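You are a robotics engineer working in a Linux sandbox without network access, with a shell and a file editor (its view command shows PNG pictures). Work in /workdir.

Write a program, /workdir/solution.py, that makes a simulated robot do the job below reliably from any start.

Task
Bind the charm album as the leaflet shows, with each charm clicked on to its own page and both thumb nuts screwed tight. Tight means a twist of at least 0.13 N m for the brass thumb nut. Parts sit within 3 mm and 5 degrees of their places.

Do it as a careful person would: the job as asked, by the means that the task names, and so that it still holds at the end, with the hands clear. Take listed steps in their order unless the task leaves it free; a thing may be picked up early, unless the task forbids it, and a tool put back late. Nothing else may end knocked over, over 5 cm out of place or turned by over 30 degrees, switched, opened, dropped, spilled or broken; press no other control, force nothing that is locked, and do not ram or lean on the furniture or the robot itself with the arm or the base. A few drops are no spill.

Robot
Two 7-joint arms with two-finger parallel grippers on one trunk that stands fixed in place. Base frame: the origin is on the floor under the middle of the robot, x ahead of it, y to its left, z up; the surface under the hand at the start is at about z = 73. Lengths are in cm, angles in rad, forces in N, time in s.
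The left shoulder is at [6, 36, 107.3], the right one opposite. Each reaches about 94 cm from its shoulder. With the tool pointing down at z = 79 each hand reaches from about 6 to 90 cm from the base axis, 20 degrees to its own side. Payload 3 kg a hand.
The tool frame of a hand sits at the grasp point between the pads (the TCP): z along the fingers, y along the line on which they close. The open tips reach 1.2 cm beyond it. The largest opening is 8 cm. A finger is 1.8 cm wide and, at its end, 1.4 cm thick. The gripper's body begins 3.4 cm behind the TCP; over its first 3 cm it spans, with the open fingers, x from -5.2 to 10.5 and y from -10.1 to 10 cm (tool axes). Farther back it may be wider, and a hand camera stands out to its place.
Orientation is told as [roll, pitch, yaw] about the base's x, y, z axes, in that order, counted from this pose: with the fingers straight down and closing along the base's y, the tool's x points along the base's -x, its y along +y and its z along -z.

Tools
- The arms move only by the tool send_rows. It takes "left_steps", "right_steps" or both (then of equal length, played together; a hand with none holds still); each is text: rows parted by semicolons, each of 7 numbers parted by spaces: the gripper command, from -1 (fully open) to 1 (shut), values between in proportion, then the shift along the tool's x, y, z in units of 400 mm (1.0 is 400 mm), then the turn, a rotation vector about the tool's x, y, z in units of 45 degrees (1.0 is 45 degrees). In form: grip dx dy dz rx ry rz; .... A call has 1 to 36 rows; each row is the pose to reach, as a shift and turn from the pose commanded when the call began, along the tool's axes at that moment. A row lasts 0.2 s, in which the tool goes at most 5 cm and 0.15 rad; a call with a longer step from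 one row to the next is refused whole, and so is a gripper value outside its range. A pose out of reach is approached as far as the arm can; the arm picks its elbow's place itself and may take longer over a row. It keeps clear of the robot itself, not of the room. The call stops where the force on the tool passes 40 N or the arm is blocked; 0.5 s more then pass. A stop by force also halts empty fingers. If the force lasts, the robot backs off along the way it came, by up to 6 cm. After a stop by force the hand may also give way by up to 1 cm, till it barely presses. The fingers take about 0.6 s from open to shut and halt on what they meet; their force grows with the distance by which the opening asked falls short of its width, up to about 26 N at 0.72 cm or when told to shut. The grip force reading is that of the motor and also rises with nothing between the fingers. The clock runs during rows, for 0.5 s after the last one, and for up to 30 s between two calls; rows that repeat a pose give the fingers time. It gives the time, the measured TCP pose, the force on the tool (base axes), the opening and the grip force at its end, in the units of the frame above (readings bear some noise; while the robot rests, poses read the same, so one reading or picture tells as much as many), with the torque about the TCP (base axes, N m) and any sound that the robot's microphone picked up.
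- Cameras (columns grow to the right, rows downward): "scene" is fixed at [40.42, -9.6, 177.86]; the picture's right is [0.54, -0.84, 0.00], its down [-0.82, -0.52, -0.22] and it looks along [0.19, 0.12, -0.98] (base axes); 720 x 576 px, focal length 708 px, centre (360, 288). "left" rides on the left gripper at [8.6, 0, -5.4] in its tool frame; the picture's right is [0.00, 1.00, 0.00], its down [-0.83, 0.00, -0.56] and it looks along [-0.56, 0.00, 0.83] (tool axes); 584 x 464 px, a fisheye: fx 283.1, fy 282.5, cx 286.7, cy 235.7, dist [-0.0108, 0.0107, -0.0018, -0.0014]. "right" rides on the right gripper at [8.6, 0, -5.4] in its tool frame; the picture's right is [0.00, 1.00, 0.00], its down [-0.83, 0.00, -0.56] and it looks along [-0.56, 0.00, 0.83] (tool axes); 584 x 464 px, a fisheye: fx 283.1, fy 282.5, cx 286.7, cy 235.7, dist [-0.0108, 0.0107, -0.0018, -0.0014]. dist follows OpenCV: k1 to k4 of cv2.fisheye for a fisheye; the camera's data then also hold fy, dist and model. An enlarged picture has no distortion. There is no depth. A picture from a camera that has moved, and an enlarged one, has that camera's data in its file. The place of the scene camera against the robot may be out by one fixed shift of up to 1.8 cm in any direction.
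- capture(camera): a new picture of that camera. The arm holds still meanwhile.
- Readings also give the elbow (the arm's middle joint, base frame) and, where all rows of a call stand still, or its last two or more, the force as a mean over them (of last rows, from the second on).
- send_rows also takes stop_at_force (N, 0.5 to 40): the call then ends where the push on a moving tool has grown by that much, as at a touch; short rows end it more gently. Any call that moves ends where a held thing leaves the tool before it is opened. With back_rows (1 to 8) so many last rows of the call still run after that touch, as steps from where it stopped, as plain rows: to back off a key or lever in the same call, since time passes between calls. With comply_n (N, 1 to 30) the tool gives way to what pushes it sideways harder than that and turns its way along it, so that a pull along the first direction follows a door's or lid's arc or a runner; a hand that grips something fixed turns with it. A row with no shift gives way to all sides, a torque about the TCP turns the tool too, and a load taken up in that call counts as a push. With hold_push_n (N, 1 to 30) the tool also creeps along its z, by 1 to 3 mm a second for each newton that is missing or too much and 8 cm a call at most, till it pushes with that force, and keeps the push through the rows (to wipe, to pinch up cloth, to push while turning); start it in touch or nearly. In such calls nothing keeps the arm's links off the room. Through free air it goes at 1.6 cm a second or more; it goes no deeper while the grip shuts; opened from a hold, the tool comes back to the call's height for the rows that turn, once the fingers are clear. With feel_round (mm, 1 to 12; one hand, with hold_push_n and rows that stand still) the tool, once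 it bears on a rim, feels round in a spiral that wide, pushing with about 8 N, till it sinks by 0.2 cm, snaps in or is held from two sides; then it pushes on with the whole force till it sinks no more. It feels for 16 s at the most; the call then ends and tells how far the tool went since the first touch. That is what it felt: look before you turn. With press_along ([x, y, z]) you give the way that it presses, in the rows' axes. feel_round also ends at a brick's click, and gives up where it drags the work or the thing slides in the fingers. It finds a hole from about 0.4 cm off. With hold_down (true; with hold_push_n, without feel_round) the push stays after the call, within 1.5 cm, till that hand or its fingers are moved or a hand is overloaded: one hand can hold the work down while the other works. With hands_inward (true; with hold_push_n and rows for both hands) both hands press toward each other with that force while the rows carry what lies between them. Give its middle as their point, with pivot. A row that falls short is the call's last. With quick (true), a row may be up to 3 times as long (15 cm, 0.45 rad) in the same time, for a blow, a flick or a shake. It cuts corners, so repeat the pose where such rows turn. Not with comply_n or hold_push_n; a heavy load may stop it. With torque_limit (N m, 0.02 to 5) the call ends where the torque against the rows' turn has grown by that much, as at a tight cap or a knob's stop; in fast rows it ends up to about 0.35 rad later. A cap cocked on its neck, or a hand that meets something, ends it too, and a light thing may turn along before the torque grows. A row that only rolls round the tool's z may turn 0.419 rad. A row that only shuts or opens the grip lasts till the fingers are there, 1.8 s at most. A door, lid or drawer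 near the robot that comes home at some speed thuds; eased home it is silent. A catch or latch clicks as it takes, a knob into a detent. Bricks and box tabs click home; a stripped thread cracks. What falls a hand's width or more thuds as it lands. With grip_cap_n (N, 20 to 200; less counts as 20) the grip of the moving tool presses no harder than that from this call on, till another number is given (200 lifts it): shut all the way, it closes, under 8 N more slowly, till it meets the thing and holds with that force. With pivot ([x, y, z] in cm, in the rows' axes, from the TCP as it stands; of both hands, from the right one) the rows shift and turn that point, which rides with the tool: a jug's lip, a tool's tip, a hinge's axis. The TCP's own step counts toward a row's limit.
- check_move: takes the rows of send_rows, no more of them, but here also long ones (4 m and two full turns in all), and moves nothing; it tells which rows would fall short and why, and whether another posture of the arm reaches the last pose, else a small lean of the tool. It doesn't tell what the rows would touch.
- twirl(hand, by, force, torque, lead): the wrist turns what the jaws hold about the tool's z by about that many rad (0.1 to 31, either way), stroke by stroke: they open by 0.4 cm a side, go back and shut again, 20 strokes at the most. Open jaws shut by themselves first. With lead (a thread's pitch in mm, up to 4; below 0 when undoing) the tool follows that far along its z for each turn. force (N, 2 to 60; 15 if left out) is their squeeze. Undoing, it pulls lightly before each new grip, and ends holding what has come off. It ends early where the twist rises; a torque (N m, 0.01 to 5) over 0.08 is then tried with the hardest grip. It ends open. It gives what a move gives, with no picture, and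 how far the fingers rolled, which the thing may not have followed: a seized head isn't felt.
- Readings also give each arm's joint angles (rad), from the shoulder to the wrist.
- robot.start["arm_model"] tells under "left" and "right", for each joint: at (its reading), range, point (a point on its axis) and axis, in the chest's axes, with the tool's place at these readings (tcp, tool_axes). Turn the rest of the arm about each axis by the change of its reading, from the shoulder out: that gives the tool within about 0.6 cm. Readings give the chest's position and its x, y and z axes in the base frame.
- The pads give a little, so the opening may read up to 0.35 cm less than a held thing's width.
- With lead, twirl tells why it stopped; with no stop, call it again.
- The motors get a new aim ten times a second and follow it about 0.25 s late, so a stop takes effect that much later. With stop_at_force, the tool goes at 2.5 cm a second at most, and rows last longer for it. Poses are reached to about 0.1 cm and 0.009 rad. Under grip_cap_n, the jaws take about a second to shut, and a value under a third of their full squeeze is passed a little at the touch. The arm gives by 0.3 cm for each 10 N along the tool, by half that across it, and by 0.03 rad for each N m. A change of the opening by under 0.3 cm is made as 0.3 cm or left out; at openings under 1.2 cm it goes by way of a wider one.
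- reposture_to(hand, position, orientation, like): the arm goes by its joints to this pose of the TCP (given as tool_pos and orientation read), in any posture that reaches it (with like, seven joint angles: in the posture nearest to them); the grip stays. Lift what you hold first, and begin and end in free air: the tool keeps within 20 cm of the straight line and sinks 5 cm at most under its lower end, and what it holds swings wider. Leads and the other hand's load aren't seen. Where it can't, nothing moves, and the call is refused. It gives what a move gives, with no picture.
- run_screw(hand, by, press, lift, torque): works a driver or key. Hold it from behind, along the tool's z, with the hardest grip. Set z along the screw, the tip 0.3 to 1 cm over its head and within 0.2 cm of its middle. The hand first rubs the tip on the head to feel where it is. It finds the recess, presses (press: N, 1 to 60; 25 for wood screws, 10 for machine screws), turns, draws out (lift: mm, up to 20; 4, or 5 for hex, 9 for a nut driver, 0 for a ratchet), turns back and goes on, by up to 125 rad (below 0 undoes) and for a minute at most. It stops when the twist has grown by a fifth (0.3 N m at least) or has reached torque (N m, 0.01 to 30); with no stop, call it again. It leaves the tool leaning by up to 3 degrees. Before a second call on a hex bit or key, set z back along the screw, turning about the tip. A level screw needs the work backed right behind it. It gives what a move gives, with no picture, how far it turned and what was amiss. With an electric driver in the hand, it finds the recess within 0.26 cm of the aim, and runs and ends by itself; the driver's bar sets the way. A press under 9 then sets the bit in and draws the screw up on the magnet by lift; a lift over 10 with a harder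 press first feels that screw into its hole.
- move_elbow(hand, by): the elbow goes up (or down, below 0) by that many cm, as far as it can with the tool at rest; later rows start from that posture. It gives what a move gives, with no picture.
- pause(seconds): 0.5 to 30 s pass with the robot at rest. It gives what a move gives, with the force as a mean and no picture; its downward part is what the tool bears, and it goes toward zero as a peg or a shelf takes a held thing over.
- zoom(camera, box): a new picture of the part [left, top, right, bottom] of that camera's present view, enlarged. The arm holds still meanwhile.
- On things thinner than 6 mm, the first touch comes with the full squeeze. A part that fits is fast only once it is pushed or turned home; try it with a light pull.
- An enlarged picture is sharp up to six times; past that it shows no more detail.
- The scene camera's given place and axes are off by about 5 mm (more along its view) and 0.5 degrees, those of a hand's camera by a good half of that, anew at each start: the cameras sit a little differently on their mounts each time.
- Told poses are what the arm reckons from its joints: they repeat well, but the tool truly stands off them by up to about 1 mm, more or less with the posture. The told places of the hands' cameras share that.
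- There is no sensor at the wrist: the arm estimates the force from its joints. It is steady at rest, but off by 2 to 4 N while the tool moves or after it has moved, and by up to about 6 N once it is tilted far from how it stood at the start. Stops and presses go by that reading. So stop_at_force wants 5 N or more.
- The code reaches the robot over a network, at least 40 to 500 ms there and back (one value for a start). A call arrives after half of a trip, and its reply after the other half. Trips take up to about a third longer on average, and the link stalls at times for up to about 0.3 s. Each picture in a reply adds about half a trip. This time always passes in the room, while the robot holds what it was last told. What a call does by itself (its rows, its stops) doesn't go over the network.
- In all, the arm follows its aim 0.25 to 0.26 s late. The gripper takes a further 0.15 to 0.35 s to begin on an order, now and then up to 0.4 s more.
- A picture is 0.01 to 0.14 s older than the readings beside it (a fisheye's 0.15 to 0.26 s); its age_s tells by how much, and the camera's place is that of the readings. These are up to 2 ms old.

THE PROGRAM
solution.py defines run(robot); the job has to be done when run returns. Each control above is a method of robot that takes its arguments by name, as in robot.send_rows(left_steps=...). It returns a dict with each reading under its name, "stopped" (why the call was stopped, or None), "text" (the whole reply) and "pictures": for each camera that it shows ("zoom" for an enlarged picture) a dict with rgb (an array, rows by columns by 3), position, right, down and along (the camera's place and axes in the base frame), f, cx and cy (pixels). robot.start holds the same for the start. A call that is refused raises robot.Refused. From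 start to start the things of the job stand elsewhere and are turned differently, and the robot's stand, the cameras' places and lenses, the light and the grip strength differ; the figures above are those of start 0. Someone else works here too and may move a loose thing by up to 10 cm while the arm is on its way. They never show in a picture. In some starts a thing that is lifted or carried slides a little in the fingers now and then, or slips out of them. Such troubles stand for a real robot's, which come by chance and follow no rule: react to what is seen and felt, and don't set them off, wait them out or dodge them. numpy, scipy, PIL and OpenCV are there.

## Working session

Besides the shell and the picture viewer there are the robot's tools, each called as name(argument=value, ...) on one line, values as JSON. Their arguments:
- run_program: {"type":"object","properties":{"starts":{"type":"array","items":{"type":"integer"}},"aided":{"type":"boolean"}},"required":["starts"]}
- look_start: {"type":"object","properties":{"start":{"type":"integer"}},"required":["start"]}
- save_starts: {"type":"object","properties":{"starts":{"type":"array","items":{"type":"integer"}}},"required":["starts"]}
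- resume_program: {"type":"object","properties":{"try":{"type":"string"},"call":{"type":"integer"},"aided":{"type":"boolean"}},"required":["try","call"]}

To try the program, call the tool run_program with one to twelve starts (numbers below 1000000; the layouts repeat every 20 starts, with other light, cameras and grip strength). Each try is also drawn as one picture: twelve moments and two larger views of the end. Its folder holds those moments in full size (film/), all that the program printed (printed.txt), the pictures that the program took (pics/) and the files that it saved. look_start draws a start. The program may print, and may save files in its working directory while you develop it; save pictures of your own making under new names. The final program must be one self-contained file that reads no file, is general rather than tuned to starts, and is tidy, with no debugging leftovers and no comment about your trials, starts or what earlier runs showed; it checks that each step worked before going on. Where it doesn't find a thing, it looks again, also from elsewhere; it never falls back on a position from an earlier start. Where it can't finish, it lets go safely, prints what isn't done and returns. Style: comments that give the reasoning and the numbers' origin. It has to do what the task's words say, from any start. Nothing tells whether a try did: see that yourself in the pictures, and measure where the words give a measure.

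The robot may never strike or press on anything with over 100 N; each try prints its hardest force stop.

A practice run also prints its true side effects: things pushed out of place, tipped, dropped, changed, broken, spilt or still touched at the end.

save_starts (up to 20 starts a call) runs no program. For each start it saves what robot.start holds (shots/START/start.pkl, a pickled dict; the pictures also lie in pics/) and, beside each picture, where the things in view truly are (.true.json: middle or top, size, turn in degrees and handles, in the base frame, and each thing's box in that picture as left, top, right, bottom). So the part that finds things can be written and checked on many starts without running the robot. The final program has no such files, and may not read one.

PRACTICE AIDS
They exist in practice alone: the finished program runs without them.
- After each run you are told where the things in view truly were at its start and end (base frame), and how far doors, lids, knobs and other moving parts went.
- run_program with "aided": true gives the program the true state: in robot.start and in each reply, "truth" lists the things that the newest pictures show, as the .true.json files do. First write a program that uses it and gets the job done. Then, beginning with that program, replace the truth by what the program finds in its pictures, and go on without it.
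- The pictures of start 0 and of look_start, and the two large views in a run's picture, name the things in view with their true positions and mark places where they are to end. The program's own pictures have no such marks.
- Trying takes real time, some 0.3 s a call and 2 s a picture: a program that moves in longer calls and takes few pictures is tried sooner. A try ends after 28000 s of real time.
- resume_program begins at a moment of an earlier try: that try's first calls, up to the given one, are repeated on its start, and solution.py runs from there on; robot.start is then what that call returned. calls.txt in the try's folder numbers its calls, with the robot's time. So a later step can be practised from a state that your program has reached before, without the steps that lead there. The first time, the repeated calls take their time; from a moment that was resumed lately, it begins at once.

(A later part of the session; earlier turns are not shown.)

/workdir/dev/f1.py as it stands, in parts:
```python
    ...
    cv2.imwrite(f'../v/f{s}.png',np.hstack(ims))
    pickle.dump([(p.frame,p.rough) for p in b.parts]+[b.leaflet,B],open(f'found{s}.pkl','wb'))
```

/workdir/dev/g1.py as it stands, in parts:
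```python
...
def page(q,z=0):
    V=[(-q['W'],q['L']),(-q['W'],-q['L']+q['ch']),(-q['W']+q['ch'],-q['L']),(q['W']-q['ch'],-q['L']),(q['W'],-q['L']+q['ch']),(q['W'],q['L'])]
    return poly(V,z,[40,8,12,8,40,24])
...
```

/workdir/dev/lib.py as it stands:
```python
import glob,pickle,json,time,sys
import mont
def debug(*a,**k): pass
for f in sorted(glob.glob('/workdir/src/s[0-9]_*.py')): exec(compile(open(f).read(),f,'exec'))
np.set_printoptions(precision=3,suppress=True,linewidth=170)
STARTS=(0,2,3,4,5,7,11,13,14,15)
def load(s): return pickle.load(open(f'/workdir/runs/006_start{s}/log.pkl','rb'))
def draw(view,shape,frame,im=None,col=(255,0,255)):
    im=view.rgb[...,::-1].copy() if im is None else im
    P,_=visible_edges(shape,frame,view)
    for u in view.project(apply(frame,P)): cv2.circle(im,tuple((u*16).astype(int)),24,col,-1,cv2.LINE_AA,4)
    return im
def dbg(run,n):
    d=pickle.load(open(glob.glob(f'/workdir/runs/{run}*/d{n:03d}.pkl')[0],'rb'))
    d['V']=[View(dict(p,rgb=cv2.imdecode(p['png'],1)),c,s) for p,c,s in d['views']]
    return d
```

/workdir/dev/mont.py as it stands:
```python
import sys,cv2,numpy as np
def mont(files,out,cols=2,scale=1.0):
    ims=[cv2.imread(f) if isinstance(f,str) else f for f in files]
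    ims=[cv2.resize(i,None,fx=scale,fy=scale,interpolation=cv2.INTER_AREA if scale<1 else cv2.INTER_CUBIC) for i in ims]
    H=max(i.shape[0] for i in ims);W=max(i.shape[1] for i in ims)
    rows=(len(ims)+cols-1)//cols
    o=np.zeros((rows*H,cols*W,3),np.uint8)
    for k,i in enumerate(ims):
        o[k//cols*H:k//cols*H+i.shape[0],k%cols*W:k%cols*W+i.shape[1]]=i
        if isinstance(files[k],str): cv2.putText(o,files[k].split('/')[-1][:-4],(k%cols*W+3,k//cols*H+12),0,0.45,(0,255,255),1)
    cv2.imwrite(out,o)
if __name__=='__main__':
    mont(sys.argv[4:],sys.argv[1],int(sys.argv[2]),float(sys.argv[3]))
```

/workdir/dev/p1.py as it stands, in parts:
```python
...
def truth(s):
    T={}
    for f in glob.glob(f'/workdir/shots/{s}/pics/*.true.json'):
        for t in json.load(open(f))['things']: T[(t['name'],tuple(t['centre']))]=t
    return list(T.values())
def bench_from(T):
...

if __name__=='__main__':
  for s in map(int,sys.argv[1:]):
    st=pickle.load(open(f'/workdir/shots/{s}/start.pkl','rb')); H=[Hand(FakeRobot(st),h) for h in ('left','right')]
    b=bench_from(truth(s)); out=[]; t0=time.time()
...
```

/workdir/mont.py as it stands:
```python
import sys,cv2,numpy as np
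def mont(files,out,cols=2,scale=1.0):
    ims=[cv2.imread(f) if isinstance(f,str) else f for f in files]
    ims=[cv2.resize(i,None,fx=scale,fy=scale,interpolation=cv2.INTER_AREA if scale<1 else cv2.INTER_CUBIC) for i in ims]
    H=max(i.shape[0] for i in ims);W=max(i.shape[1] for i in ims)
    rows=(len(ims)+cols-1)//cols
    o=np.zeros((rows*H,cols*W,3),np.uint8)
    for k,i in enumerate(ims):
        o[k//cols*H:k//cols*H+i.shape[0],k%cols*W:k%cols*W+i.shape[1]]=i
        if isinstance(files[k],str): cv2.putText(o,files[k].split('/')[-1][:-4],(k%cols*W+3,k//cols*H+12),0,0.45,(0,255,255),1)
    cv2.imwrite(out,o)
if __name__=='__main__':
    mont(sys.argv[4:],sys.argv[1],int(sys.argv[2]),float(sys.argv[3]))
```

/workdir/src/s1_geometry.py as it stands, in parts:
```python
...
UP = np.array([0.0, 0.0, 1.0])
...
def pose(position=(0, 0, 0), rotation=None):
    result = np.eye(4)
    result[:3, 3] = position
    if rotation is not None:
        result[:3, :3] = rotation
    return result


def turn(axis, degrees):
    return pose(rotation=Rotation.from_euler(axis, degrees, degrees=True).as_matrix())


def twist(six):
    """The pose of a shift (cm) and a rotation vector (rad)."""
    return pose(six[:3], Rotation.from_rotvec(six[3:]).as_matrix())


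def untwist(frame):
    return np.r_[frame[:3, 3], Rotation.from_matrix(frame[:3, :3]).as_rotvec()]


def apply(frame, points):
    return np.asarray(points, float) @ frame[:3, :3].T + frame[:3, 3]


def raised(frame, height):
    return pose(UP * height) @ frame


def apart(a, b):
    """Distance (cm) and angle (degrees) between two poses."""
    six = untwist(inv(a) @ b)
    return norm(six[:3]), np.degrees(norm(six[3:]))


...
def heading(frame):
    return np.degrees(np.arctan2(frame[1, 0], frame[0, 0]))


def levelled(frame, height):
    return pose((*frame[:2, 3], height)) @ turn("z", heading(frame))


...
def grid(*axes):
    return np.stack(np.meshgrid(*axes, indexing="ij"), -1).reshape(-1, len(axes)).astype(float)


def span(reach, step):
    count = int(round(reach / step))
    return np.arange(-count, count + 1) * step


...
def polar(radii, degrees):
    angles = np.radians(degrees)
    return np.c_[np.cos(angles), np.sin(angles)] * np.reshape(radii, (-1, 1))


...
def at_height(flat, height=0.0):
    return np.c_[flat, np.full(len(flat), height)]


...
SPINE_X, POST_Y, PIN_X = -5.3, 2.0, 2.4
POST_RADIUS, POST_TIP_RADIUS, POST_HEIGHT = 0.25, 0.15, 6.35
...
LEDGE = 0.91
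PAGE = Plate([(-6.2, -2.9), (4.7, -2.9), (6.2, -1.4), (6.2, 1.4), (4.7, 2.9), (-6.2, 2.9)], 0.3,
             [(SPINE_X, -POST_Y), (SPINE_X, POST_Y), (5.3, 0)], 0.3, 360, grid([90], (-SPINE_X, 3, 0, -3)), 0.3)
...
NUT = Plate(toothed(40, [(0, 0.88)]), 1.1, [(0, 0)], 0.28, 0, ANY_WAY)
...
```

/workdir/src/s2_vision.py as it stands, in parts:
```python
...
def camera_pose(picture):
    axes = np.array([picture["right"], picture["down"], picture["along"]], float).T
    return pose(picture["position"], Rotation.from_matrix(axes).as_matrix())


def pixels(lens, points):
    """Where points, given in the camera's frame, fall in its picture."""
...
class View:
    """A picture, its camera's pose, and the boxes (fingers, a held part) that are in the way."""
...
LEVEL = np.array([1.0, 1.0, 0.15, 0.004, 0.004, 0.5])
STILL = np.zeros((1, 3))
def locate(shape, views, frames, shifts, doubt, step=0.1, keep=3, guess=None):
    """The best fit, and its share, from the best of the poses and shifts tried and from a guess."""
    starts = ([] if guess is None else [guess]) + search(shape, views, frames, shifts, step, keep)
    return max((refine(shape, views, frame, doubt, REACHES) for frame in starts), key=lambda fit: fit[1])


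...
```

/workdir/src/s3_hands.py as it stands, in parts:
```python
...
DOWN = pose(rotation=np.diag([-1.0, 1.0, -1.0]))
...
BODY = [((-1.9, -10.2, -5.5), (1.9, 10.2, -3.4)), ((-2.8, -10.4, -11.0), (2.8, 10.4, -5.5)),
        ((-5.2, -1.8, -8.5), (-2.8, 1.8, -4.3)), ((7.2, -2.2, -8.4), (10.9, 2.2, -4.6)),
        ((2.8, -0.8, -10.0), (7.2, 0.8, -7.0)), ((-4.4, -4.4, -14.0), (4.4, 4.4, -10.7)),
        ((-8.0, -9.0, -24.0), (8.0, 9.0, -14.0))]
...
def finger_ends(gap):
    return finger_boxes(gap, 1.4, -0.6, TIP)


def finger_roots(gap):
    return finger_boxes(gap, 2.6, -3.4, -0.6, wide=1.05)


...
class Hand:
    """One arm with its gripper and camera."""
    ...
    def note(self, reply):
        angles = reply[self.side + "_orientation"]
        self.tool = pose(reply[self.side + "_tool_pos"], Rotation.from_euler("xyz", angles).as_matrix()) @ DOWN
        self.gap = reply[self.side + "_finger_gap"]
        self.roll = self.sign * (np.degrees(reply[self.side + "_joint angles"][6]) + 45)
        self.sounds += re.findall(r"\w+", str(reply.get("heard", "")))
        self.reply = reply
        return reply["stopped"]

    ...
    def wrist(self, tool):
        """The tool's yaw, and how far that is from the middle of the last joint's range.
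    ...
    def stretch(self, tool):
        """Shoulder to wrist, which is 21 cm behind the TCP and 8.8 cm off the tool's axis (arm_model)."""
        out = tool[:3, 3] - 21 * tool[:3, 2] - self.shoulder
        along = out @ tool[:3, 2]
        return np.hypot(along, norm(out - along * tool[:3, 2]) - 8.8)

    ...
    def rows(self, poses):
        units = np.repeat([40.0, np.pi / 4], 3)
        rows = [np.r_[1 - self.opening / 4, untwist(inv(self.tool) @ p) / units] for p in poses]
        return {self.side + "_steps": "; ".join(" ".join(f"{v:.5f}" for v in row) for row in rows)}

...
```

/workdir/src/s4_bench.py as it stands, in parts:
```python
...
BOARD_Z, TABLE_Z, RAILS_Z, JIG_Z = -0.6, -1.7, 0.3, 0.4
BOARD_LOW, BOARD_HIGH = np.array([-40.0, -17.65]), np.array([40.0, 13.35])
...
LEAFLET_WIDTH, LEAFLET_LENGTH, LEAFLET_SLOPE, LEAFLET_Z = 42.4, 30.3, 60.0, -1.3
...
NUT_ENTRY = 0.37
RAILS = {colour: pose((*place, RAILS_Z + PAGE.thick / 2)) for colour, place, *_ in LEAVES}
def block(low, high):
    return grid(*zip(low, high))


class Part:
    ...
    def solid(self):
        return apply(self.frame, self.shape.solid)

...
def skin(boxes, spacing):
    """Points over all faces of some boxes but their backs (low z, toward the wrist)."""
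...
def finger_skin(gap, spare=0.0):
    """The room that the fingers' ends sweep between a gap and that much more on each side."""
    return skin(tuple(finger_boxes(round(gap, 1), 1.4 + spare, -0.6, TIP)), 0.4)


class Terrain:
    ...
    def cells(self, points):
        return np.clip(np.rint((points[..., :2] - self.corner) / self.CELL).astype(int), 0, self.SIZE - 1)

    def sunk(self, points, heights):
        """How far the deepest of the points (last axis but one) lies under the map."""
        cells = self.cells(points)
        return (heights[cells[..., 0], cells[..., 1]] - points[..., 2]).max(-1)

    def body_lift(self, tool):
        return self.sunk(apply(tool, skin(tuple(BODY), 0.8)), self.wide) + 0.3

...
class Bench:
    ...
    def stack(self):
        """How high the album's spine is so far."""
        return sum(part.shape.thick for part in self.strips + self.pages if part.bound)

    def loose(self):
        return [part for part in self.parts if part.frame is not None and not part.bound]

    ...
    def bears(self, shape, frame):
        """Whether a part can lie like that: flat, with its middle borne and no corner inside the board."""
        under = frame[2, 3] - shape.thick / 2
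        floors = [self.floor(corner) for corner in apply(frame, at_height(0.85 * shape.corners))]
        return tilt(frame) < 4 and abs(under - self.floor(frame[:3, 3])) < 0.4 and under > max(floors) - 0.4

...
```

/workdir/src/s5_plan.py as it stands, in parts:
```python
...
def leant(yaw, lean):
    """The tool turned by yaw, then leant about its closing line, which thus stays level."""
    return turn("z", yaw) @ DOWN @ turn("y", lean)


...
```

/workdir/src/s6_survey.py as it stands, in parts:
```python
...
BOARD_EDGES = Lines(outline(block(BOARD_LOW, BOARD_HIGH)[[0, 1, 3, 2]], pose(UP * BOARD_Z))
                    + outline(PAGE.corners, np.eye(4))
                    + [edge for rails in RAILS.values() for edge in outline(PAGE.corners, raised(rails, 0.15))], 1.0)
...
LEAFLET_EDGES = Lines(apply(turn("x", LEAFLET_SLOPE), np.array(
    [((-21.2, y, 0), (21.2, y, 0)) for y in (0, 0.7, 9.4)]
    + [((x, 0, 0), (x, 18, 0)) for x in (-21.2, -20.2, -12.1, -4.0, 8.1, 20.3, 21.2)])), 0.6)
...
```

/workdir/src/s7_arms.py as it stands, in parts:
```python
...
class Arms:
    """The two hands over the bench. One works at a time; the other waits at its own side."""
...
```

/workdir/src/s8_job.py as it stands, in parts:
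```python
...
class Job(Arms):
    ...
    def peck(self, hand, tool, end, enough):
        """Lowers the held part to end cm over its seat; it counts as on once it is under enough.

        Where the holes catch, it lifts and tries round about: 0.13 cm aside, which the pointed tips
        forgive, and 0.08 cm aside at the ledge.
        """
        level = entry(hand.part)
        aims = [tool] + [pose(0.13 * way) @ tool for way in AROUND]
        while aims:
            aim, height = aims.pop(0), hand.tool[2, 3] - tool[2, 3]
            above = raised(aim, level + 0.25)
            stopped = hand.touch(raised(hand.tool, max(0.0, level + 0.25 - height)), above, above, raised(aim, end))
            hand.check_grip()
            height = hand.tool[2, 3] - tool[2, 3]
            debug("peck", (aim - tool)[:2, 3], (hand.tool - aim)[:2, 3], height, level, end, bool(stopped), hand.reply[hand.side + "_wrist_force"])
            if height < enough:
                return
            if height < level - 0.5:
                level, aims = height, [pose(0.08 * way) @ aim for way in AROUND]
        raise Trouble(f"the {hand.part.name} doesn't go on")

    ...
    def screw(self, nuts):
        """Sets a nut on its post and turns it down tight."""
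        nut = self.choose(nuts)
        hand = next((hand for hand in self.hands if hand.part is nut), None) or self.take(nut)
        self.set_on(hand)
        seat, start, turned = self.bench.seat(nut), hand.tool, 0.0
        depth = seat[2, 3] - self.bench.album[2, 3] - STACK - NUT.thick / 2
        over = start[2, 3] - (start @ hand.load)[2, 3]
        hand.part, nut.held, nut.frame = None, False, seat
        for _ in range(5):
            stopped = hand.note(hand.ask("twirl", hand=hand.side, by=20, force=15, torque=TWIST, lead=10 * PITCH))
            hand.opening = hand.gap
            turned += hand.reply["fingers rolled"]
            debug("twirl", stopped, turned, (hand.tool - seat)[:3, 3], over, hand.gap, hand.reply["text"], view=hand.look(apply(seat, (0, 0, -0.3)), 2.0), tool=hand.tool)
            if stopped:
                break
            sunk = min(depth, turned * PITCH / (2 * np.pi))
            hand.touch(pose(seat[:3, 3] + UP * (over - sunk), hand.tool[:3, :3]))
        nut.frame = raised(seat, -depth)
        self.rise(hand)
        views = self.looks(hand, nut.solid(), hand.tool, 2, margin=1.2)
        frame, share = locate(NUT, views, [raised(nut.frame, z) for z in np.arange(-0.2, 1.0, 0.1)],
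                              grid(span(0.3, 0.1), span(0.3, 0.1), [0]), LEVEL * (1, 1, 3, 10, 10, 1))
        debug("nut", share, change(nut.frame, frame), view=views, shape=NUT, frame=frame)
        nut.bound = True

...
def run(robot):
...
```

```bash
cd /workdir/dev && cat > mock.py <<'E'
"""Kinematic mock with a painter's renderer, for logic tests only."""
from p1 import *
import lib,os,traceback
RGB={'wood':(196,160,112),'brass':(205,160,60),'purple':(130,95,165),'white':(235,235,232),'teal':(60,150,150),'red':(165,40,35),'blue':(75,125,185),'yellow':(225,180,50),'green':(105,145,70),'pink':(235,165,170),'black':(58,55,52)}
GREY=(120,126,132)
class Mock:
    class Refused(Exception): pass
    def __init__(s,n,seed=0,slip=0.0,slide=0.0,tele=False,frames=None):
        s.start=pickle.load(open(f'/workdir/shots/{n}/start.pkl','rb')); s.w=bench_from(truth(n)); s.rng=np.random.default_rng(seed)
        for p,f in zip(s.w.parts,frames or []):
            if f is not None and (p.frame is None): p.frame=f
        for p in s.w.parts:
            if p.frame is None:
                while True:
                    f=s.w.board@pose((s.rng.uniform(-36,36),s.rng.uniform(-14,10),BOARD_Z+p.shape.thick/2)); t=s.w.terrain()
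                    if t.sunk(apply(f,at_height(polar(3.5,np.arange(0,360,15)))),t.wide)<0 and t.sunk(apply(f,STILL),t.wide)<0: p.frame=f; break
        s.H={h:Hand(s,h) for h in('left','right')}; s.t=0; s.slip,s.slide,s.tele=slip,slide,tele; s.events=[]; s.calls=0; s.ter=None; s.heard=None
        for h in s.H.values(): h.gap=8.; h.turned=0
    def ev(s,*a): s.events.append(a); print('      MOCK',round(s.t),*a)
    def terrain(s):
        if s.ter is None:
            s.ter=s.w.terrain(); s.ter.thin=cv2.erode(s.ter.heights,np.ones((3,3),np.uint8))
            full=s.w.jig_solids; s.w.jig_solids=lambda:full()[:-2]; s.ter.low=cv2.erode(s.w.terrain().heights,np.ones((3,3),np.uint8)); del s.w.jig_solids
        return s.ter
    def reply(s,stopped=None,**k):
        r=dict(time=s.t,stopped=stopped,text='',**k)
        if s.heard: r['heard']=s.heard; s.heard=None
        for n,h in s.H.items():
            r[n+'_tool_pos']=list(h.tool[:3,3]); r[n+'_orientation']=list(Rotation.from_matrix((h.tool@DOWN)[:3,:3]).as_euler('xyz')); r[n+'_finger_gap']=h.gap
            r[n+'_joint angles']=[0]*6+[np.radians(h.sign*h.wrist(h.tool.copy())[1]-45)]; r[n+'_wrist_force']=[0,0,0]
        return r
    def on_posts(s,p,f):
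        q=apply(inv(s.w.album)@f,at_height(p.shape.holes[:2]))[:,:2]
        return max(norm(PAGE.holes[:2]-x,axis=1).min() for x in q)
    def drop(s,h,wild=False):
        p=h.part; f=h.tool@h.load; h.part=None; w=s.w; low=apply(f,p.shape.solid)[:,2].min()-w.album[2,3]
        if getattr(p,'snapped',False): p.frame=f; p.bound=True
        elif p.page is None and s.on_posts(p,f)<.2 and low<POST_HEIGHT+.1:
            p.frame=levelled(f,f[2,3] if p.shape is NUT else w.album[2,3]+w.stack()+p.shape.thick/2); p.bound=p.shape is not NUT
        else:
            if wild: f=pose((*s.rng.normal(0,1.2,2),0))@f@turn('z',s.rng.normal(0,25))
            f=levelled(f,0); t=s.terrain()
            for k in range(60):
                c=t.cells(apply(f,p.shape.solid)); z=t.heights[c[:,0],c[:,1]]
                if z.max()-np.percentile(z,35)<.05: break
                f=pose((*s.rng.normal(0,.2+k/20,2),0))@f
            p.frame=raised(f,z.max()+p.shape.thick/2)
            if not wild and low+w.album[2,3]-z.max()>1: s.ev('HIGH DROP',p.name)
        s.ter=None; return p
    def jaws(s,h,gap):
        if h.part:
            if gap>h.gap+.1: s.drop(h); h.gap=gap
            return
        if gap<h.gap:
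            for p in s.w.parts:
                if p.frame is None: continue
                q=apply(inv(h.tool),p.solid()); m=(abs(q[:,0])<.9)&(q[:,2]<1.2)&(q[:,2]>-.6)&(abs(q[:,1])<h.gap/2+.1)
                if m.sum()>2 and np.ptp(q[m,1])>max(gap,.5):
                    if p.bound: s.ev('TOOK BOUND',p.name); p.bound=False
                    h.part=p; h.load=pose((0,-(q[m,1].max()+q[m,1].min())/2,0))@inv(h.tool)@p.frame; h.gap=np.ptp(q[m,1])-.08; p.frame=None; s.ter=None; return
        h.gap=gap
    def blocked(s,h,tool):
        t=s.terrain()
        d=max(t.sunk(apply(tool,finger_skin(h.gap+.1)),t.thin),t.sunk(apply(tool,skin(tuple(BODY),.8)),t.thin),t.sunk(apply(tool,skin(tuple(finger_roots(round(h.gap,1))),.4)),t.thin))
        if d>.05: return 'hand'
        if h.part:
            p=h.part; f=tool@h.load; P=apply(f,p.shape.solid); low=P[:,2].min()-s.w.album[2,3]
            if p.page and p.page.frame is not None and norm((f-p.page.frame@p.seat)[:2,3])<.13:
                return 'seat' if f[2,3]<(p.page.frame@p.seat)[2,3] else None
            e=9 if p.page else s.on_posts(p,f)
            if e<.5:
                if low<POST_HEIGHT and e>.12: return 'tips'
                if p.shape is NUT: return 'seat' if low<POST_HEIGHT-NUT_ENTRY else None
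                if low<POST_HEIGHT-LEDGE and e>.07 and low>POST_HEIGHT-LEDGE-.3: return 'ledge'
                return 'seat' if low<s.w.stack() else None
            if t.sunk(P,t.thin)>.02: return 'part'
    def send_rows(s,left_steps=None,right_steps=None,stop_at_force=None):
        h=s.H['left' if left_steps else 'right']; rows=np.array([r.split() for r in (left_steps or right_steps).split(';')],float); s.calls+=1
        assert len(rows)<=36 and abs(rows[:,0]).max()<=1.0001
        T=[h.tool]+[h.tool@twist(r[1:]*np.repeat([40,np.pi/4],3)) for r in rows]; s.t+=.75
        for a,b in zip(T,T[1:]):
            d,an=apart(a,b)
            if d>5.001 or np.radians(an)>.1501: raise s.Refused(f'long row {d} {an}')
        for r,a,b in zip(rows,T,T[1:]):
            s.t+=.2; g=(1-r[0])*4
            if abs(g-h.gap)>.05 and not(h.part and g<h.gap): s.jaws(h,g); s.t+=.6*(apart(a,b)[0]<1e-3)
            if h.stretch(b)>72.5 or abs(h.wrist(b.copy())[1])>164: s.ev('OUT OF REACH',round(h.stretch(b),1),round(h.wrist(b.copy())[1]))
            d=apart(a,b)[0]; n=int(d/(.04 if stop_at_force else .8))+1; six=untwist(inv(a)@b); was=s.blocked(h,a)
            for k in range(1,n+1):
                t=a@twist(six*k/n); why=s.blocked(h,t)
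                if why and not(was and t[2,3]>=h.tool[2,3]-1e-3):
                    s.t+=.5
                    if why=='seat' and h.part.page and (stop_at_force or 0)>15: h.part.snapped=True; s.heard='snap'
                    if not stop_at_force or why=='hand': s.ev('HIT',why,h.part and h.part.name,apply(inv(s.w.board),t[:3,3]).round(1),stop_at_force)
                    return s.reply('force')
                h.tool=t
            if s.tele:
                for p in s.w.loose():
                    if norm(p.frame[:3,3]-h.tool[:3,3])<8 and s.tele:
                        f0=p.frame; p.frame=None; t=s.w.terrain()
                        for k in range(300):
                            f=levelled(pose((*polar(s.rng.uniform(5,10),[s.rng.uniform(0,360)])[0],0))@f0@turn('z',s.rng.normal(0,30)),s.w.board[2,3]+BOARD_Z+p.shape.thick/2)
                            if t.sunk(apply(f,p.shape.solid*(1.3,1.3,1))+UP*.05,t.wide)<0 and s.w.bears(p.shape,f): f0=f; break
                        p.frame=f0; s.ter=None; s.tele=False; s.ev('teleport',p.name)
            if h.part and d>.9:
                if s.rng.random()<s.slip: p=s.drop(h,True); h.gap=0; s.ev('slip',p.name,apply(inv(s.w.board),p.frame[:3,3]).round(1)); return s.reply('left the tool')
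                if s.rng.random()<s.slide: h.load=twist(np.r_[s.rng.normal(0,.2),0,.1,0,s.rng.normal(0,.06),0])@h.load; s.ev('slide',h.part.name)
        return s.reply()
    def twirl(s,hand,by,force,torque,lead):
        h=s.H[hand]; s.calls+=1
        if h.part: h.nut=s.drop(h)
        n=h.nut; left=(n.frame[2,3]-.55-s.w.album[2,3]-s.w.stack())/.075*2*np.pi; a=min(by,left); n.frame=raised(n.frame,-a*.075/2/np.pi); s.ter=None
        h.tool=raised(h.tool,-a*lead/20/np.pi); h.gap=2.8; s.t+=3.4*a; n.bound=a<by
        return s.reply('tight' if a<by else None,**{'fingers rolled':a,'strokes':4})
    def render(s,h,lens,size):
        C=h.tool@h.mount; im=np.full((size[1],size[0],3),(165,172,168),np.uint8); eye=C[:3,3]; items=[]; w=s.w
        def poly(P,col):
            if 'dist' in lens: P=np.vstack([np.linspace(a,b,8,endpoint=False) for a,b in zip(P,np.roll(P,-1,0))])
            Q=apply(inv(C),P)
            if (Q[:,2]<.3).any():
                if (Q[:,2]<.3).all(): return
                o=[]
                for a,b in zip(Q,np.roll(Q,-1,0)):
                    if a[2]>=.3: o.append(a)
                    if (a[2]-.3)*(b[2]-.3)<0: o.append(a+(b-a)*(.3-a[2])/(b[2]-a[2]))
                Q=np.array(o)
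            cv2.fillPoly(im,[np.clip(pixels(lens,Q)*16,-4e5,4e5).astype(np.int32)],tuple(int(c) for c in col),cv2.LINE_AA,4)
        def prism(f,cs,half,col,holes=(),bore=.3):
            e=apply(inv(f),eye); sg=1 if e[2]>0 else -1; col=np.array(col)
            for a,b in zip(cs,np.roll(cs,-1,0)):
                if np.cross(np.r_[b-a,0],np.r_[e[:2]-a,0])[2]<0: poly(apply(f,[(*a,-half),(*b,-half),(*b,half),(*a,half)]),col*.72)
            poly(apply(f,at_height(cs,sg*half)),col)
            for o in holes: poly(apply(f,at_height(o+polar(bore,np.arange(0,360,20)),sg*half)),col*.35)
        def box(f,lo,hi,col): lo,hi=np.array(lo,float),np.array(hi,float); prism(f@pose((0,0,(lo[2]+hi[2])/2)),block(lo[:2],hi[:2])[[0,2,3,1]],(hi[2]-lo[2])/2,col)
        box(w.board,(*BOARD_LOW,TABLE_Z),(*BOARD_HIGH,BOARD_Z),GREY)
        L=w.leaflet@turn('x',60); box(L,(-21.2,0,-.05),(21.2,30.3,0),(235,232,220))
        for x in(-20.2,-12.1,-4,8.1,20.3): box(L,(x-.04,0,0),(x+.04,28,.001),(90,90,90))
        for y in(.7,9.4): box(L,(-20.2,y-.04,0),(20.3,y+.04,.001),(90,90,90))
        for r in RAILS.values(): items.append((w.board[2,3]+.2,lambda r=r:box(w.board@r,(-5.5,-2.5,-1),(5.5,2.5,-.15),(150,150,150))))
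        items.append((w.board[2,3]-.1,lambda:prism(raised(w.album,-.15),PAGE.corners,.15,(130,75,50))))
        parts=[(p,p.frame) for p in w.parts if p.frame is not None]+[(x.part,x.tool@x.load) for x in s.H.values() if x.part]
        for p,f in parts: items.append((f[2,3]+p.shape.thick/2,lambda p=p,f=f:prism(f,p.shape.corners,p.shape.thick/2,RGB[p.colour],p.shape.holes)))
        for o in PAGE.holes[:2]:
            for z in np.arange(.1,POST_HEIGHT,.15): items.append((w.album[2,3]+z+.1,lambda o=o,z=z:prism(w.album@pose((*o,min(z+.075,POST_HEIGHT-.075))),polar(.25 if z<6.1 else .15,np.arange(0,360,20)),.075,(250,210,110))))
        for lo,hi in finger_ends(h.gap)+finger_roots(h.gap): items.append((h.tool[2,3]-lo[2]-1.1,lambda lo=lo,hi=hi:box(h.tool,lo,hi,(35,35,38))))
        for _,f in sorted(items,key=lambda i:i[0]): f()
        im=np.clip(cv2.GaussianBlur(im,(0,0),.8)+s.rng.normal(0,2,im.shape),0,255).astype(np.uint8)
        return dict(lens,rgb=im,position=C[:3,3],right=C[:3,0],down=C[:3,1],along=C[:3,2])
    def capture(s,camera):
        h=s.H[camera]; s.t+=.3; return dict(pictures={camera:s.render(h,{k:h.lens[k] for k in('f','fy','cx','cy','dist')},(584,464))})
    def zoom(s,camera,box):
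        h=s.H[camera]; s.t+=.3; L=h.lens; l,t,r,b=box; assert r>l and b>t
        e=np.array([(x,y) for x in(l,(l+r)/2,r) for y in(t,(t+b)/2,b)],float); d=(e-(L['cx'],L['cy']))/L['f']; a=norm(d,axis=1,keepdims=True)+1e-9; q=d/a*np.tan(np.minimum(a,1.25))
        m=(q.max(0)+q.min(0))/2; f=584/np.ptp(q,axis=0).max()
        return dict(pictures={'zoom':s.render(h,dict(f=f,cx=292-f*m[0],cy=292-f*m[1]),(584,584))})
def trial(n,seed=0,verbose=True,**k):
    m=Mock(n,seed,**k); lib.Arms.calibrate=lambda self,hand,page:(setattr(page,'frame',levelled(page.frame,75.15)),True)[1]
    def dbgp(*a,view=None,shape=None,frame=None,**x):
        if verbose: print('%4d'%m.t,*[round(float(x),2) if isinstance(x,(float,np.floating)) else np.round(x,2) if isinstance(x,(tuple,np.ndarray)) else x for x in a])
        if view is not None and verbose>1:
            vs=view if isinstance(view,list) else [view]; cv2.imwrite('/tmp/m_%04d_%s.jpg'%(m.t,a[0]),np.hstack([draw(v,shape,frame) if frame is not None else v.rgb[...,::-1] for v in vs]))
    lib.debug=dbgp; lib.change=lambda a,b:untwist(inv(a)@b)*(1,1,1,57.3,57.3,57.3); t0=time.process_time()
    try: lib.run(m)
    except Exception: traceback.print_exc(file=sys.stdout)
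    print('== start',n,'seed',seed,'robot time',round(m.t),'calls',m.calls,'cpu',round(time.process_time()-t0),'unbound',[p.name for p in m.w.parts if not p.bound],[e[0] for e in m.events],flush=True)
if __name__=='__main__':
    a=dict(x.split('=') for x in sys.argv[1:] if '=' in x)
    for n in [int(x) for x in sys.argv[1:] if '=' not in x]: trial(n,int(a.get('seed',0)),int(a.get('v',0)),slip=float(a.get('slip',0)),slide=float(a.get('slide',0)),tele=int(a.get('tele',0)))
E
timeout 500 python3 mock.py 10 v=2 2>&1 | cut -c1-200 | head -150
```

```text
  20 board [65.98  1.99 74.7 ] -89.96 True
  20 found gold ring 1.23 [-7.39 10.17 -0.2 ] 0.0 True
  20 found thumb nut 1.04 [  7.27 -16.6   -0.05] 1.72 False
  20 found thumb nut 1.01 [-33.05 -13.57  -0.05] 0.0 True
  20 found purple flower 1.16 [28.38  4.65 -0.2 ] 0.0 True
  20 found white hexagon 1.05 [-32.45  10.68  -0.2 ] 0.0 True
  20 found teal sun 0.96 [-39.53  10.93  -0.18] 9.21 False
  20 found red cog 0.94 [37.27 -7.23  0.82] 4.29 False
  20 found spine strip 1.2 [ -3.39 -16.07  -0.2 ] 0.0 True
  20 found spine strip 1.14 [-31.04   4.51  -0.2 ] 0.0 True
  20 found spine strip 1.1 [ 5.96 10.84 -0.2 ] 0.0 True
  20 found spine strip 1.07 [-6.31 -6.53 -0.2 ] 0.0 True
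  20 found spine strip 1.04 [-25.26 -14.66  -0.2 ] 0.0 True
  20 leaf 0
  30 sight spine strip 1.0 [-0.02  0.01  0.03]
  30 grasp spine strip left 6.25 5.8 0.7 [-165.02  -92.51] 9.96 [ 0.   -0.    1.05] [0. 0. 0.]
  36 held spine strip 1.0 [-0.   -0.    1.05] [-0.    0.   -0.    0.02  0.83  0.02] 5.72
  41 seat 0.79 [-0.02  0.02  0.02  0.04  0.05 -0.05]
  43 held spine strip 1.0 [-0.02 -0.    1.07] [-0.01 -0.   -0.02 -0.04  0.41  0.03] 5.72
  48 peck [0. 0.] [-0. -0.] 1.84 6.35 1.84 False [0, 0, 0]
  49 held spine strip 0.85 [-0.   -0.    1.06] [ 0.01  0.    0.01  0.05 -0.18 -0.02] 5.72
  53 seated spine strip 0.85 [-0.01  0.    0.02 -0.01 -0.79  0.  ]
  62 sight blue page 0.98 [ 0.01 -0.04  0.03]
  62 grasp blue page right 33.95 5.8 0.7 [90.   32.68] 9.96 [-2.95  0.    1.17] [0. 0. 0.]
  68 held blue page 0.88 [-2.95 -0.    1.17] [ 0.01  0.   -0.   -0.03  0.05 -0.  ] 5.72
  68 lay down blue page [ 4.   -9.5  -0.45] 0.06
Trying again: the blue page has to be taken anew to go on the album.
  77 sight blue page 0.94 [-0.    0.05  0.04]
  77 grasp blue page right 5.16 5.8 0.7 [90.01  7.09] 0.0 [ 5.3 -0.   1.1] [0. 0. 0.]
  83 held blue page 0.9 [ 5.3  -0.    1.11] [-0.    0.   -0.01 -0.03  0.01 -0.01] 5.72
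  87 seat 0.99 [ 0.01 -0.    0.   -0.01  0.02  0.04]
  89 held blue page 0.9 [ 5.3  -0.    1.11] [-0.   -0.    0.    0.03 -0.01  0.01] 5.72
  95 peck [0. 0.] [ 0. -0.] 1.24 5.55 1.24 False [0, 0, 0]
  95 held blue page 0.8 [5.29 0.   1.1 ] [-0.   -0.    0.    0.03  0.04  0.01] 5.72
  99 seated blue page 0.81 [ 0.01  0.    0.04 -0.01 -0.21 -0.01]
 109 sight gold ring 0.99 [ 0.05  0.01 -0.  ]
 109 grasp gold ring left 2.97 2.4 0.7 [-29.31  36.44] 0.0 [-0.   -0.    0.95] [0. 0. 0.]
 115 held gold ring 0.98 [ 0.03 -0.    0.93] [-0.03  0.01  0.02 -0.03 -0.19  0.01] 2.32
 118 seat 0.94 [ 0.   -0.01  0.02  0.41  0.   -0.03]
 121 held gold ring 0.98 [ 0.03 -0.    0.93] [ 0.   -0.   -0.   -0.04 -0.02  0.01] 2.32
 124 peck [0. 0.] [-0.  0.] 0.01 0.65 -0.4 True [0, 0, 0]
 124 held gold ring 0.98 [ 0.03 -0.    0.93] [-0.    0.    0.   -0.    0.    0.01] 2.32
 125 push 19 force ['snap'] [-0.    0.    0.01] [0, 0, 0]
 129 seated gold ring 1.0 [ 0.01 -0.    0.04 -0.04  0.11  0.  ]
 129 leaf 1
 133 sight spine strip 1.0 [0.   0.09 0.03]
 133 grasp spine strip left 3.91 5.8 0.7 [-90.97 -35.14] 0.05 [ 0.  -0.   0.9] [0. 0. 0.]
 139 held spine strip 0.98 [0.01 0.   0.9 ] [ 0.01 -0.   -0.    0.26  0.69 -0.38] 5.72
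 144 seat 0.85 [-0.01 -0.    0.01 -0.03  0.04 -0.11]
 146 held spine strip 0.98 [-0.03  0.    0.93] [-0.03 -0.   -0.02  0.17  0.09 -0.28] 5.72
 151 peck [0. 0.] [-0. -0.] 0.9 5.25 0.9 False [0, 0, 0]
 151 held spine strip 0.85 [-0.04  0.    0.93] [-0.01  0.   -0.01  0.16  0.09 -0.2 ] 5.72
 156 seated spine strip 0.74 [-0.02 -0.    0.04  0.02 -0.17  0.58]
 159 sight yellow page 0.97 [0.03 0.05 0.04]
 159 grasp yellow page left 2.25 5.8 0.7 [-89.99 -36.58] 0.03 [-5.3   0.    0.55] [0. 0. 0.]
 164 held yellow page 1.0 [-5.32  0.    0.56] [ 0.02  0.   -0.01 -0.02 -0.22  0.01] 5.72
 169 seat 0.93 [0.   0.01 0.01 0.   0.02 0.11]
 171 held yellow page 0.99 [-5.33  0.    0.56] [ 0.01  0.   -0.    0.   -0.07 -0.  ] 5.72
 176 peck [0. 0.] [ 0. -0.] 0.67 4.45 0.67 False [0, 0, 0]
 176 held yellow page 0.69 [-5.31 -0.    0.56] [-0.02 -0.   -0.    0.    0.14 -0.02] 5.72
 181 seated yellow page 0.86 [-0.01 -0.    0.06 -0.02  0.   -0.  ]
 190 sight purple flower 0.99 [ 0.03 -0.03  0.02]
 190 grasp purple flower right 2.4 2.54 0.7 [55.06  1.64] 0.03 [-0.   -0.    0.95] [0. 0. 0.]
 196 held purple flower 0.97 [ 0.01 -0.    0.95] [-0.01  0.   -0.   -0.03 -0.17 -0.08] 2.47
 200 seat 0.97 [ 0.03 -0.02  0.02  0.38  0.04  0.05]
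 202 held purple flower 0.96 [ 0.02 -0.    0.95] [-0.01  0.    0.    0.01  0.11 -0.01] 2.47
 205 peck [0. 0.] [0. 0.] 0.05 0.65 -0.4 True [0, 0, 0]
 206 held purple flower 0.96 [ 0.02 -0.    0.95] [-0.    0.    0.   -0.    0.01  0.  ] 2.47
 207 push 19 force ['snap'] [-0.   -0.    0.05] [0, 0, 0]
 211 seated purple flower 0.98 [-0.02  0.01  0.08  0.04  0.02  0.05]
 211 leaf 2
 220 sight spine strip 1.0 [-0.04  0.03  0.03]
 220 grasp spine strip left 2.87 5.8 0.7 [-0.   79.89] 0.06 [ 0.  -0.   0.9] [0. 0. 0.]
 226 held spine strip 0.98 [ 0.   -0.    0.91] [-0.   -0.   -0.01 -0.01 -0.93  0.01] 5.72
 232 seat 0.92 [-0.   -0.    0.   -0.01  0.02 -0.07]
 234 held spine strip 0.96 [-0.03  0.    0.93] [ 0.03  0.   -0.02 -0.36  0.13 -0.57] 5.72
 239 peck [0. 0.] [-0.  0.] 0.05 4.15 0.05 False [0, 0, 0]
 239 held spine strip 0.77 [-0.01  0.    0.91] [-0.02  0.    0.02  0.05  0.14  0.05] 5.72
 244 seated spine strip 0.83 [-0.02 -0.    0.04  0.09 -0.34  0.56]
 246 sight green page 0.98 [0.   0.06 0.04]
 246 grasp green page left 1.82 5.8 0.7 [-90.    -0.21] 0.01 [-5.3   0.    0.55] [0. 0. 0.]
 252 held green page 1.0 [-5.31  0.    0.56] [ 0.01  0.   -0.01  0.02 -0.16  0.03] 5.72
 256 seat 0.92 [ 0.    0.    0.   -0.    0.    0.06]
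 258 held green page 1.0 [-5.31  0.    0.56] [-0.   -0.   -0.   -0.01  0.01 -0.01] 5.72
 262 peck [0. 0.] [ 0. -0.] 0.58 3.35 0.58 False [0, 0, 0]
 263 held green page 0.74 [-5.3  -0.    0.56] [-0.01 -0.   -0.    0.04  0.02  0.04] 5.72
 267 seated green page 0.88 [ 0.03 -0.    0.07  0.17  0.17 -0.  ]
 271 sight white hexagon 1.0 [0.04 0.05 0.02]
 271 grasp white hexagon left 2.42 2.34 0.7 [ 0.03 46.25] 0.03 [0.   0.   0.95] [0. 0. 0.]
 277 held white hexagon 0.97 [ 0.01 -0.    0.95] [-0.01 -0.    0.   -0.06 -0.09 -0.02] 2.38
 282 seat 0.85 [ 0.01 -0.    0.02  0.38  0.02 -0.03]
 284 held white hexagon 0.97 [ 0.01 -0.    0.95] [ 0.   -0.   -0.    0.02  0.06 -0.09] 2.38
 287 peck [0. 0.] [-0. -0.] 0.01 0.65 -0.4 True [0, 0, 0]
 288 held white hexagon 1.0 [ 0.01 -0.    0.95] [-0.   -0.    0.    0.02  0.02 -0.02] 2.38
 289 push 19 force ['snap'] [-0.    0.    0.01] [0, 0, 0]
 293 seated white hexagon 1.0 [ 0.01  0.01  0.04  0.01 -0.02  0.09]
 293 leaf 3
 297 sight spine strip 1.0 [0.02 0.09 0.03]
 297 grasp spine strip left 2.4 5.8 0.7 [-69.98 -22.43] 0.07 [-0.   0.   0.9] [0. 0. 0.]
 302 held spine strip 0.98 [-0.03 -0.    0.93] [-0.03  0.   -0.03 -0.03  0.55  0.09] 5.72
 307 seat 0.93 [-0.    0.    0.01  0.01  0.01  0.01]
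 310 held spine strip 0.98 [-0.01 -0.    0.91] [ 0.02  0.    0.02 -0.39  0.11  0.46] 5.72
 314 peck [0. 0.] [-0.  0.] 0.05 3.05 0.05 False [0, 0, 0]
 314 held spine strip 0.78 [0.05 0.01 0.88] [ 0.05 -0.01  0.04  1.09 -0.2  -1.56] 5.72
 318 seated spine strip 0.88 [-0.    0.    0.04 -0.07 -0.3  -0.46]
 321 sight pink page 0.97 [0.03 0.05 0.04]
 321 grasp pink page left 1.49 5.8 0.7 [-90.   -37.75] 0.04 [-5.3   0.    0.55] [0. 0. 0.]
 327 held pink page 1.0 [-5.31 -0.    0.56] [ 0.01 -0.   -0.01 -0.05 -0.16 -0.02] 5.72
 332 seat 0.92 [ 0.   -0.    0.01  0.   -0.01 -0.  ]
 334 held pink page 1.0 [-5.31 -0.    0.56] [ 0.  0. -0.  0. -0. -0.] 5.72
 338 peck [0. 0.] [ 0. -0.] 0.58 2.25 0.58 False [0, 0, 0]
 338 held pink page 0.84 [-5.28 -0.    0.55] [-0.03 -0.    0.   -0.    0.13 -0.  ] 5.72
 342 seated pink page 0.91 [ 0.01  0.    0.05 -0.04 -0.    0.02]
 348 inspected teal sun 0.85 True
 350 sight teal sun 0.95 [-0.01  0.03  0.03]
 350 grasp teal sun left 2.4 2.7 0.7 [-45.99  -5.44] 0.02 [-0.    0.    0.95] [0. 0. 0.]
 356 held teal sun 0.95 [ 0.03 -0.    0.94] [-0.02  0.02  0.01 -0.01 -0.    0.01] 2.62
 362 seat 0.97 [ 0.03 -0.01  0.03  0.41  0.01  0.  ]
 364 held teal sun 0.96 [ 0.03 -0.    0.94] [ 0.   -0.   -0.   -0.05 -0.07 -0.01] 2.62
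 367 peck [0. 0.] [0. 0.] 0.05 0.65 -0.4 True [0, 0, 0]
 367 held teal sun 0.93 [ 0.03 -0.    0.94] [-0.    0.    0.    0.    0.01 -0.  ] 2.62
 369 push 19 force ['snap'] [-0.    0.    0.05] [0, 0, 0]
 373 seated teal sun 0.95 [ 0.03  0.02  0.07  0.06 -0.04 -0.02]
 373 leaf 4
 378 sight spine strip 1.0 [ 0.1  -0.05  0.04]
 378 grasp spine strip left 6.65 5.8 0.7 [-196.05 -121.63] 19.96 [-0.4  -0.    1.05] [0. 0. 0.]
 384 held spine strip 1.0 [-0.4   0.    1.05] [-0.    0.   -0.   -0.43 -0.33 -0.22] 5.72
 391 seat 0.9 [-0.   -0.    0.   -0.    0.03 -0.04]
 393 held spine strip 1.0 [-0.39  0.    1.04] [-0.01  0.    0.01  0.58 -0.13  0.4 ] 5.72
 397 peck [0. 0.] [ 0. -0.] 0.09 1.95 0.05 True [0, 0, 0]
 397 held spine strip 0.86 [-0.4   0.    1.05] [ 0.01 -0.   -0.01  0.03 -0.18  0.02] 5.72
 401 seated spine strip 0.93 [ 0.02 -0.    0.04 -0.22 -0.67 -0.23]
 410 sight black page 0.92 [0.01 0.01 0.04]
 410 grasp black page right 1.36 5.8 0.7 [89.99 23.28] 0.01 [5.3  0.   0.55] [0. 0. 0.]
 416 held black page 0.91 [ 5.3  -0.    0.56] [-0.    0.   -0.01 -0.   -0.01  0.01] 5.72
 421 seat 0.97 [ 0.    0.    0.    0.   -0.    0.05]
 423 held black page 0.9 [ 5.3  -0.    0.56] [-0.    0.    0.   -0.03  0.02 -0.02] 5.72
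 426 peck [0. 0.] [0. 0.] 0.61 1.15 0.61 False [0, 0, 0]
 426 held black page 0.81 [ 5.29 -0.    0.56] [-0.   -0.    0.    0.    0.02  0.01] 5.72
 430 seated black page 0.93 [ 0.01 -0.    0.05  0.02 -0.17  0.02]
 435 inspected red cog 0.82 True
 438 sight red cog 0.95 [-0.01 -0.01  0.03]
 438 grasp red cog right 2.4 2.8 0.7 [38.76 -6.87] 0.03 [ 0.   -0.    0.95] [0. 0. 0.]
 443 held red cog 0.93 [0.02 0.   0.94] [-0.02 -0.01  0.01  0.01 -0.11  0.  ] 2.72
 449 seat 0.94 [-0.   -0.01  0.03  0.38  0.1  -0.  ]
 451 held red cog 0.93 [ 0.02 -0.    0.94] [ 0.    0.   -0.    0.01  0.04  0.01] 2.72
 454 peck [0. 0.] [-0.  0.] 0.05 0.65 -0.4 True [0, 0, 0]
 454 held red cog 0.93 [ 0.02 -0.    0.94] [ 0.   -0.   -0.    0.   -0.01 -0.  ] 2.72
 456 push 19 force ['snap'] [0.   0.   0.05] [0, 0, 0]
 460 seated red cog 0.96 [-0.01  0.03  0.07 -0.05  0.05 -0.  ]
```

```bash
cd /workdir/dev && cat > l1.py <<'E'
from p1 import *
out={}
for s in range(20):
    st=pickle.load(open(f'/workdir/shots/{s}/start.pkl','rb')); b=bench_from(truth(s)); pic=st['pictures']['scene']; v=View(pic,camera_pose(pic))
    fr=[raised(b.board,z)@turn('z',y) for z,y in grid(span(2,.5),span(1,.5))]
    B,sh=locate(BOARD_EDGES,[v],fr,grid(span(3,.2),span(3,.2),[0]),LEVEL*(1,1,10,2,2,1),.2,3)
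    frames=[B@pose((x,y,LEAFLET_Z))@turn('z',yaw) for x,y,yaw in grid(span(12,4),BOARD_HIGH[1]+np.array([2,6]),span(10,1))]
    L,s2=locate(LEAFLET_EDGES,[v],frames,grid(span(2,.25),span(2,.25),[0]),LEVEL*(1,1,.1,.01,.01,1),.25,5)
    rel=inv(B)@L; rel=pose((*rel[:2,3],LEAFLET_Z))@turn('z',heading(rel)); ref=''
    if s in STARTS:
        f=pickle.load(open(f'found{s}.pkl','rb')); r2=inv(f[-1])@f[-2]; ref=untwist(r2)[[0,1,5]]*(1,1,57.3); 
    print(s,round(sh,2),round(s2,2),untwist(rel)[[0,1,5]]*(1,1,57.3),ref,end=' ')
    if s in STARTS: rel=r2
    out[s]=rel; b.leaflet=b.board@rel
    for col in('blue','pink'):
        p=[p for p in b.pages if p.colour==col][0]; t=b.terrain([p])
        tool=pose(apply(p.frame,(SPINE_X,0,.55)))@leant(90,0)
        P=apply(inv(b.leaflet@turn('x',60))@tool,skin(tuple(BODY),.8)); P=P[abs(P[:,0])<21.2]
        print(col,round(t.body_lift(tool),2),'true dist',round(P[:,2].min(),2) if len(P) else None,end=' ')
    print()
pickle.dump(out,open('leaflets.pkl','wb'))
E
python3 l1.py
```

```text
0 0.73 0.65 [-1.861 17.876 -5.018] [-1.657 17.807 -4.998] blue -0.59 true dist 1.13 pink -3.5 true dist 4.96 
1 0.83 0.7 [-1.804 18.788 -3.968]  blue -2.75 true dist 2.25 pink -3.5 true dist 5.48 
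2 0.78 0.86 [-5.292 15.81   1.977] [-5.304 15.932  2.097] blue -1.02 true dist 1.46 pink 1.58 true dist 0.22 
3 0.87 0.87 [-9.15  17.59   5.865] [-9.113 17.678  6.376] blue -3.5 true dist 5.3 pink 0.28 true dist 0.66 
4 0.94 0.68 [-2.737 19.81  -6.711] [-2.612 19.488 -6.477] blue -2.32 true dist 2.08 pink -3.5 true dist 5.99 
5 0.93 0.52 [ 2.141 18.813 -9.339] [ 2.355 17.667 -5.677] blue -0.59 true dist 1.17 pink -3.5 true dist 10.41 
6 0.84 0.77 [-1.266 17.855 -1.129]  blue -2.75 true dist 2.25 pink -3.5 true dist 5.79 
7 0.65 0.84 [10.626 17.428  1.825] [10.415 17.671  1.443] blue -3.19 true dist 2.44 pink -3.5 true dist None 
8 0.82 0.82 [ 8.474 17.46   1.306]  blue -2.75 true dist 2.29 pink -3.5 true dist None 
9 0.73 0.76 [ 2.185 18.163  3.538]  blue -3.5 true dist 3.39 pink -3.5 true dist 8.03 
10 0.93 0.74 [-2.605 19.02  -1.341]  blue -3.5 true dist 3.17 pink -3.5 true dist 3.98 
11 0.9 0.65 [-2.306 17.052 -1.621] [-2.59  17.858 -1.589] blue -2.32 true dist 2.09 pink -3.5 true dist 3.05 
12 0.52 0.68 [ 1.652 17.943  1.648]  blue -3.5 true dist 2.91 pink -3.5 true dist 8.46 
13 0.92 0.76 [ 4.836 18.829 -4.846] [ 4.918 18.964 -4.92 ] blue -3.5 true dist 2.64 pink -3.5 true dist 12.45 
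14 0.92 0.75 [ 0.95  18.892 -1.026] [ 1.183 18.981 -1.084] blue -3.5 true dist 3.27 pink -3.5 true dist 10.17 
15 0.7 0.7 [-4.092 17.477 -4.72 ] [-3.372 17.077 -2.703] blue -0.15 true dist 1.06 pink -3.5 true dist 2.7 
16 0.87 0.79 [-1.072 15.364  1.265]  blue 0.71 true dist 0.66 pink -0.09 true dist 6.34 
17 0.87 0.82 [10.033 17.312 -3.886]  blue -1.45 true dist 1.7 pink -3.5 true dist None 
18 0.87 0.67 [ 5.695 18.907  6.967]  blue -3.5 true dist 4.2 pink -3.5 true dist 8.82 
19 0.94 0.65 [ 1.247 18.903  3.748]  blue -3.5 true dist 4.11 pink -3.5 true dist 8.62 
```

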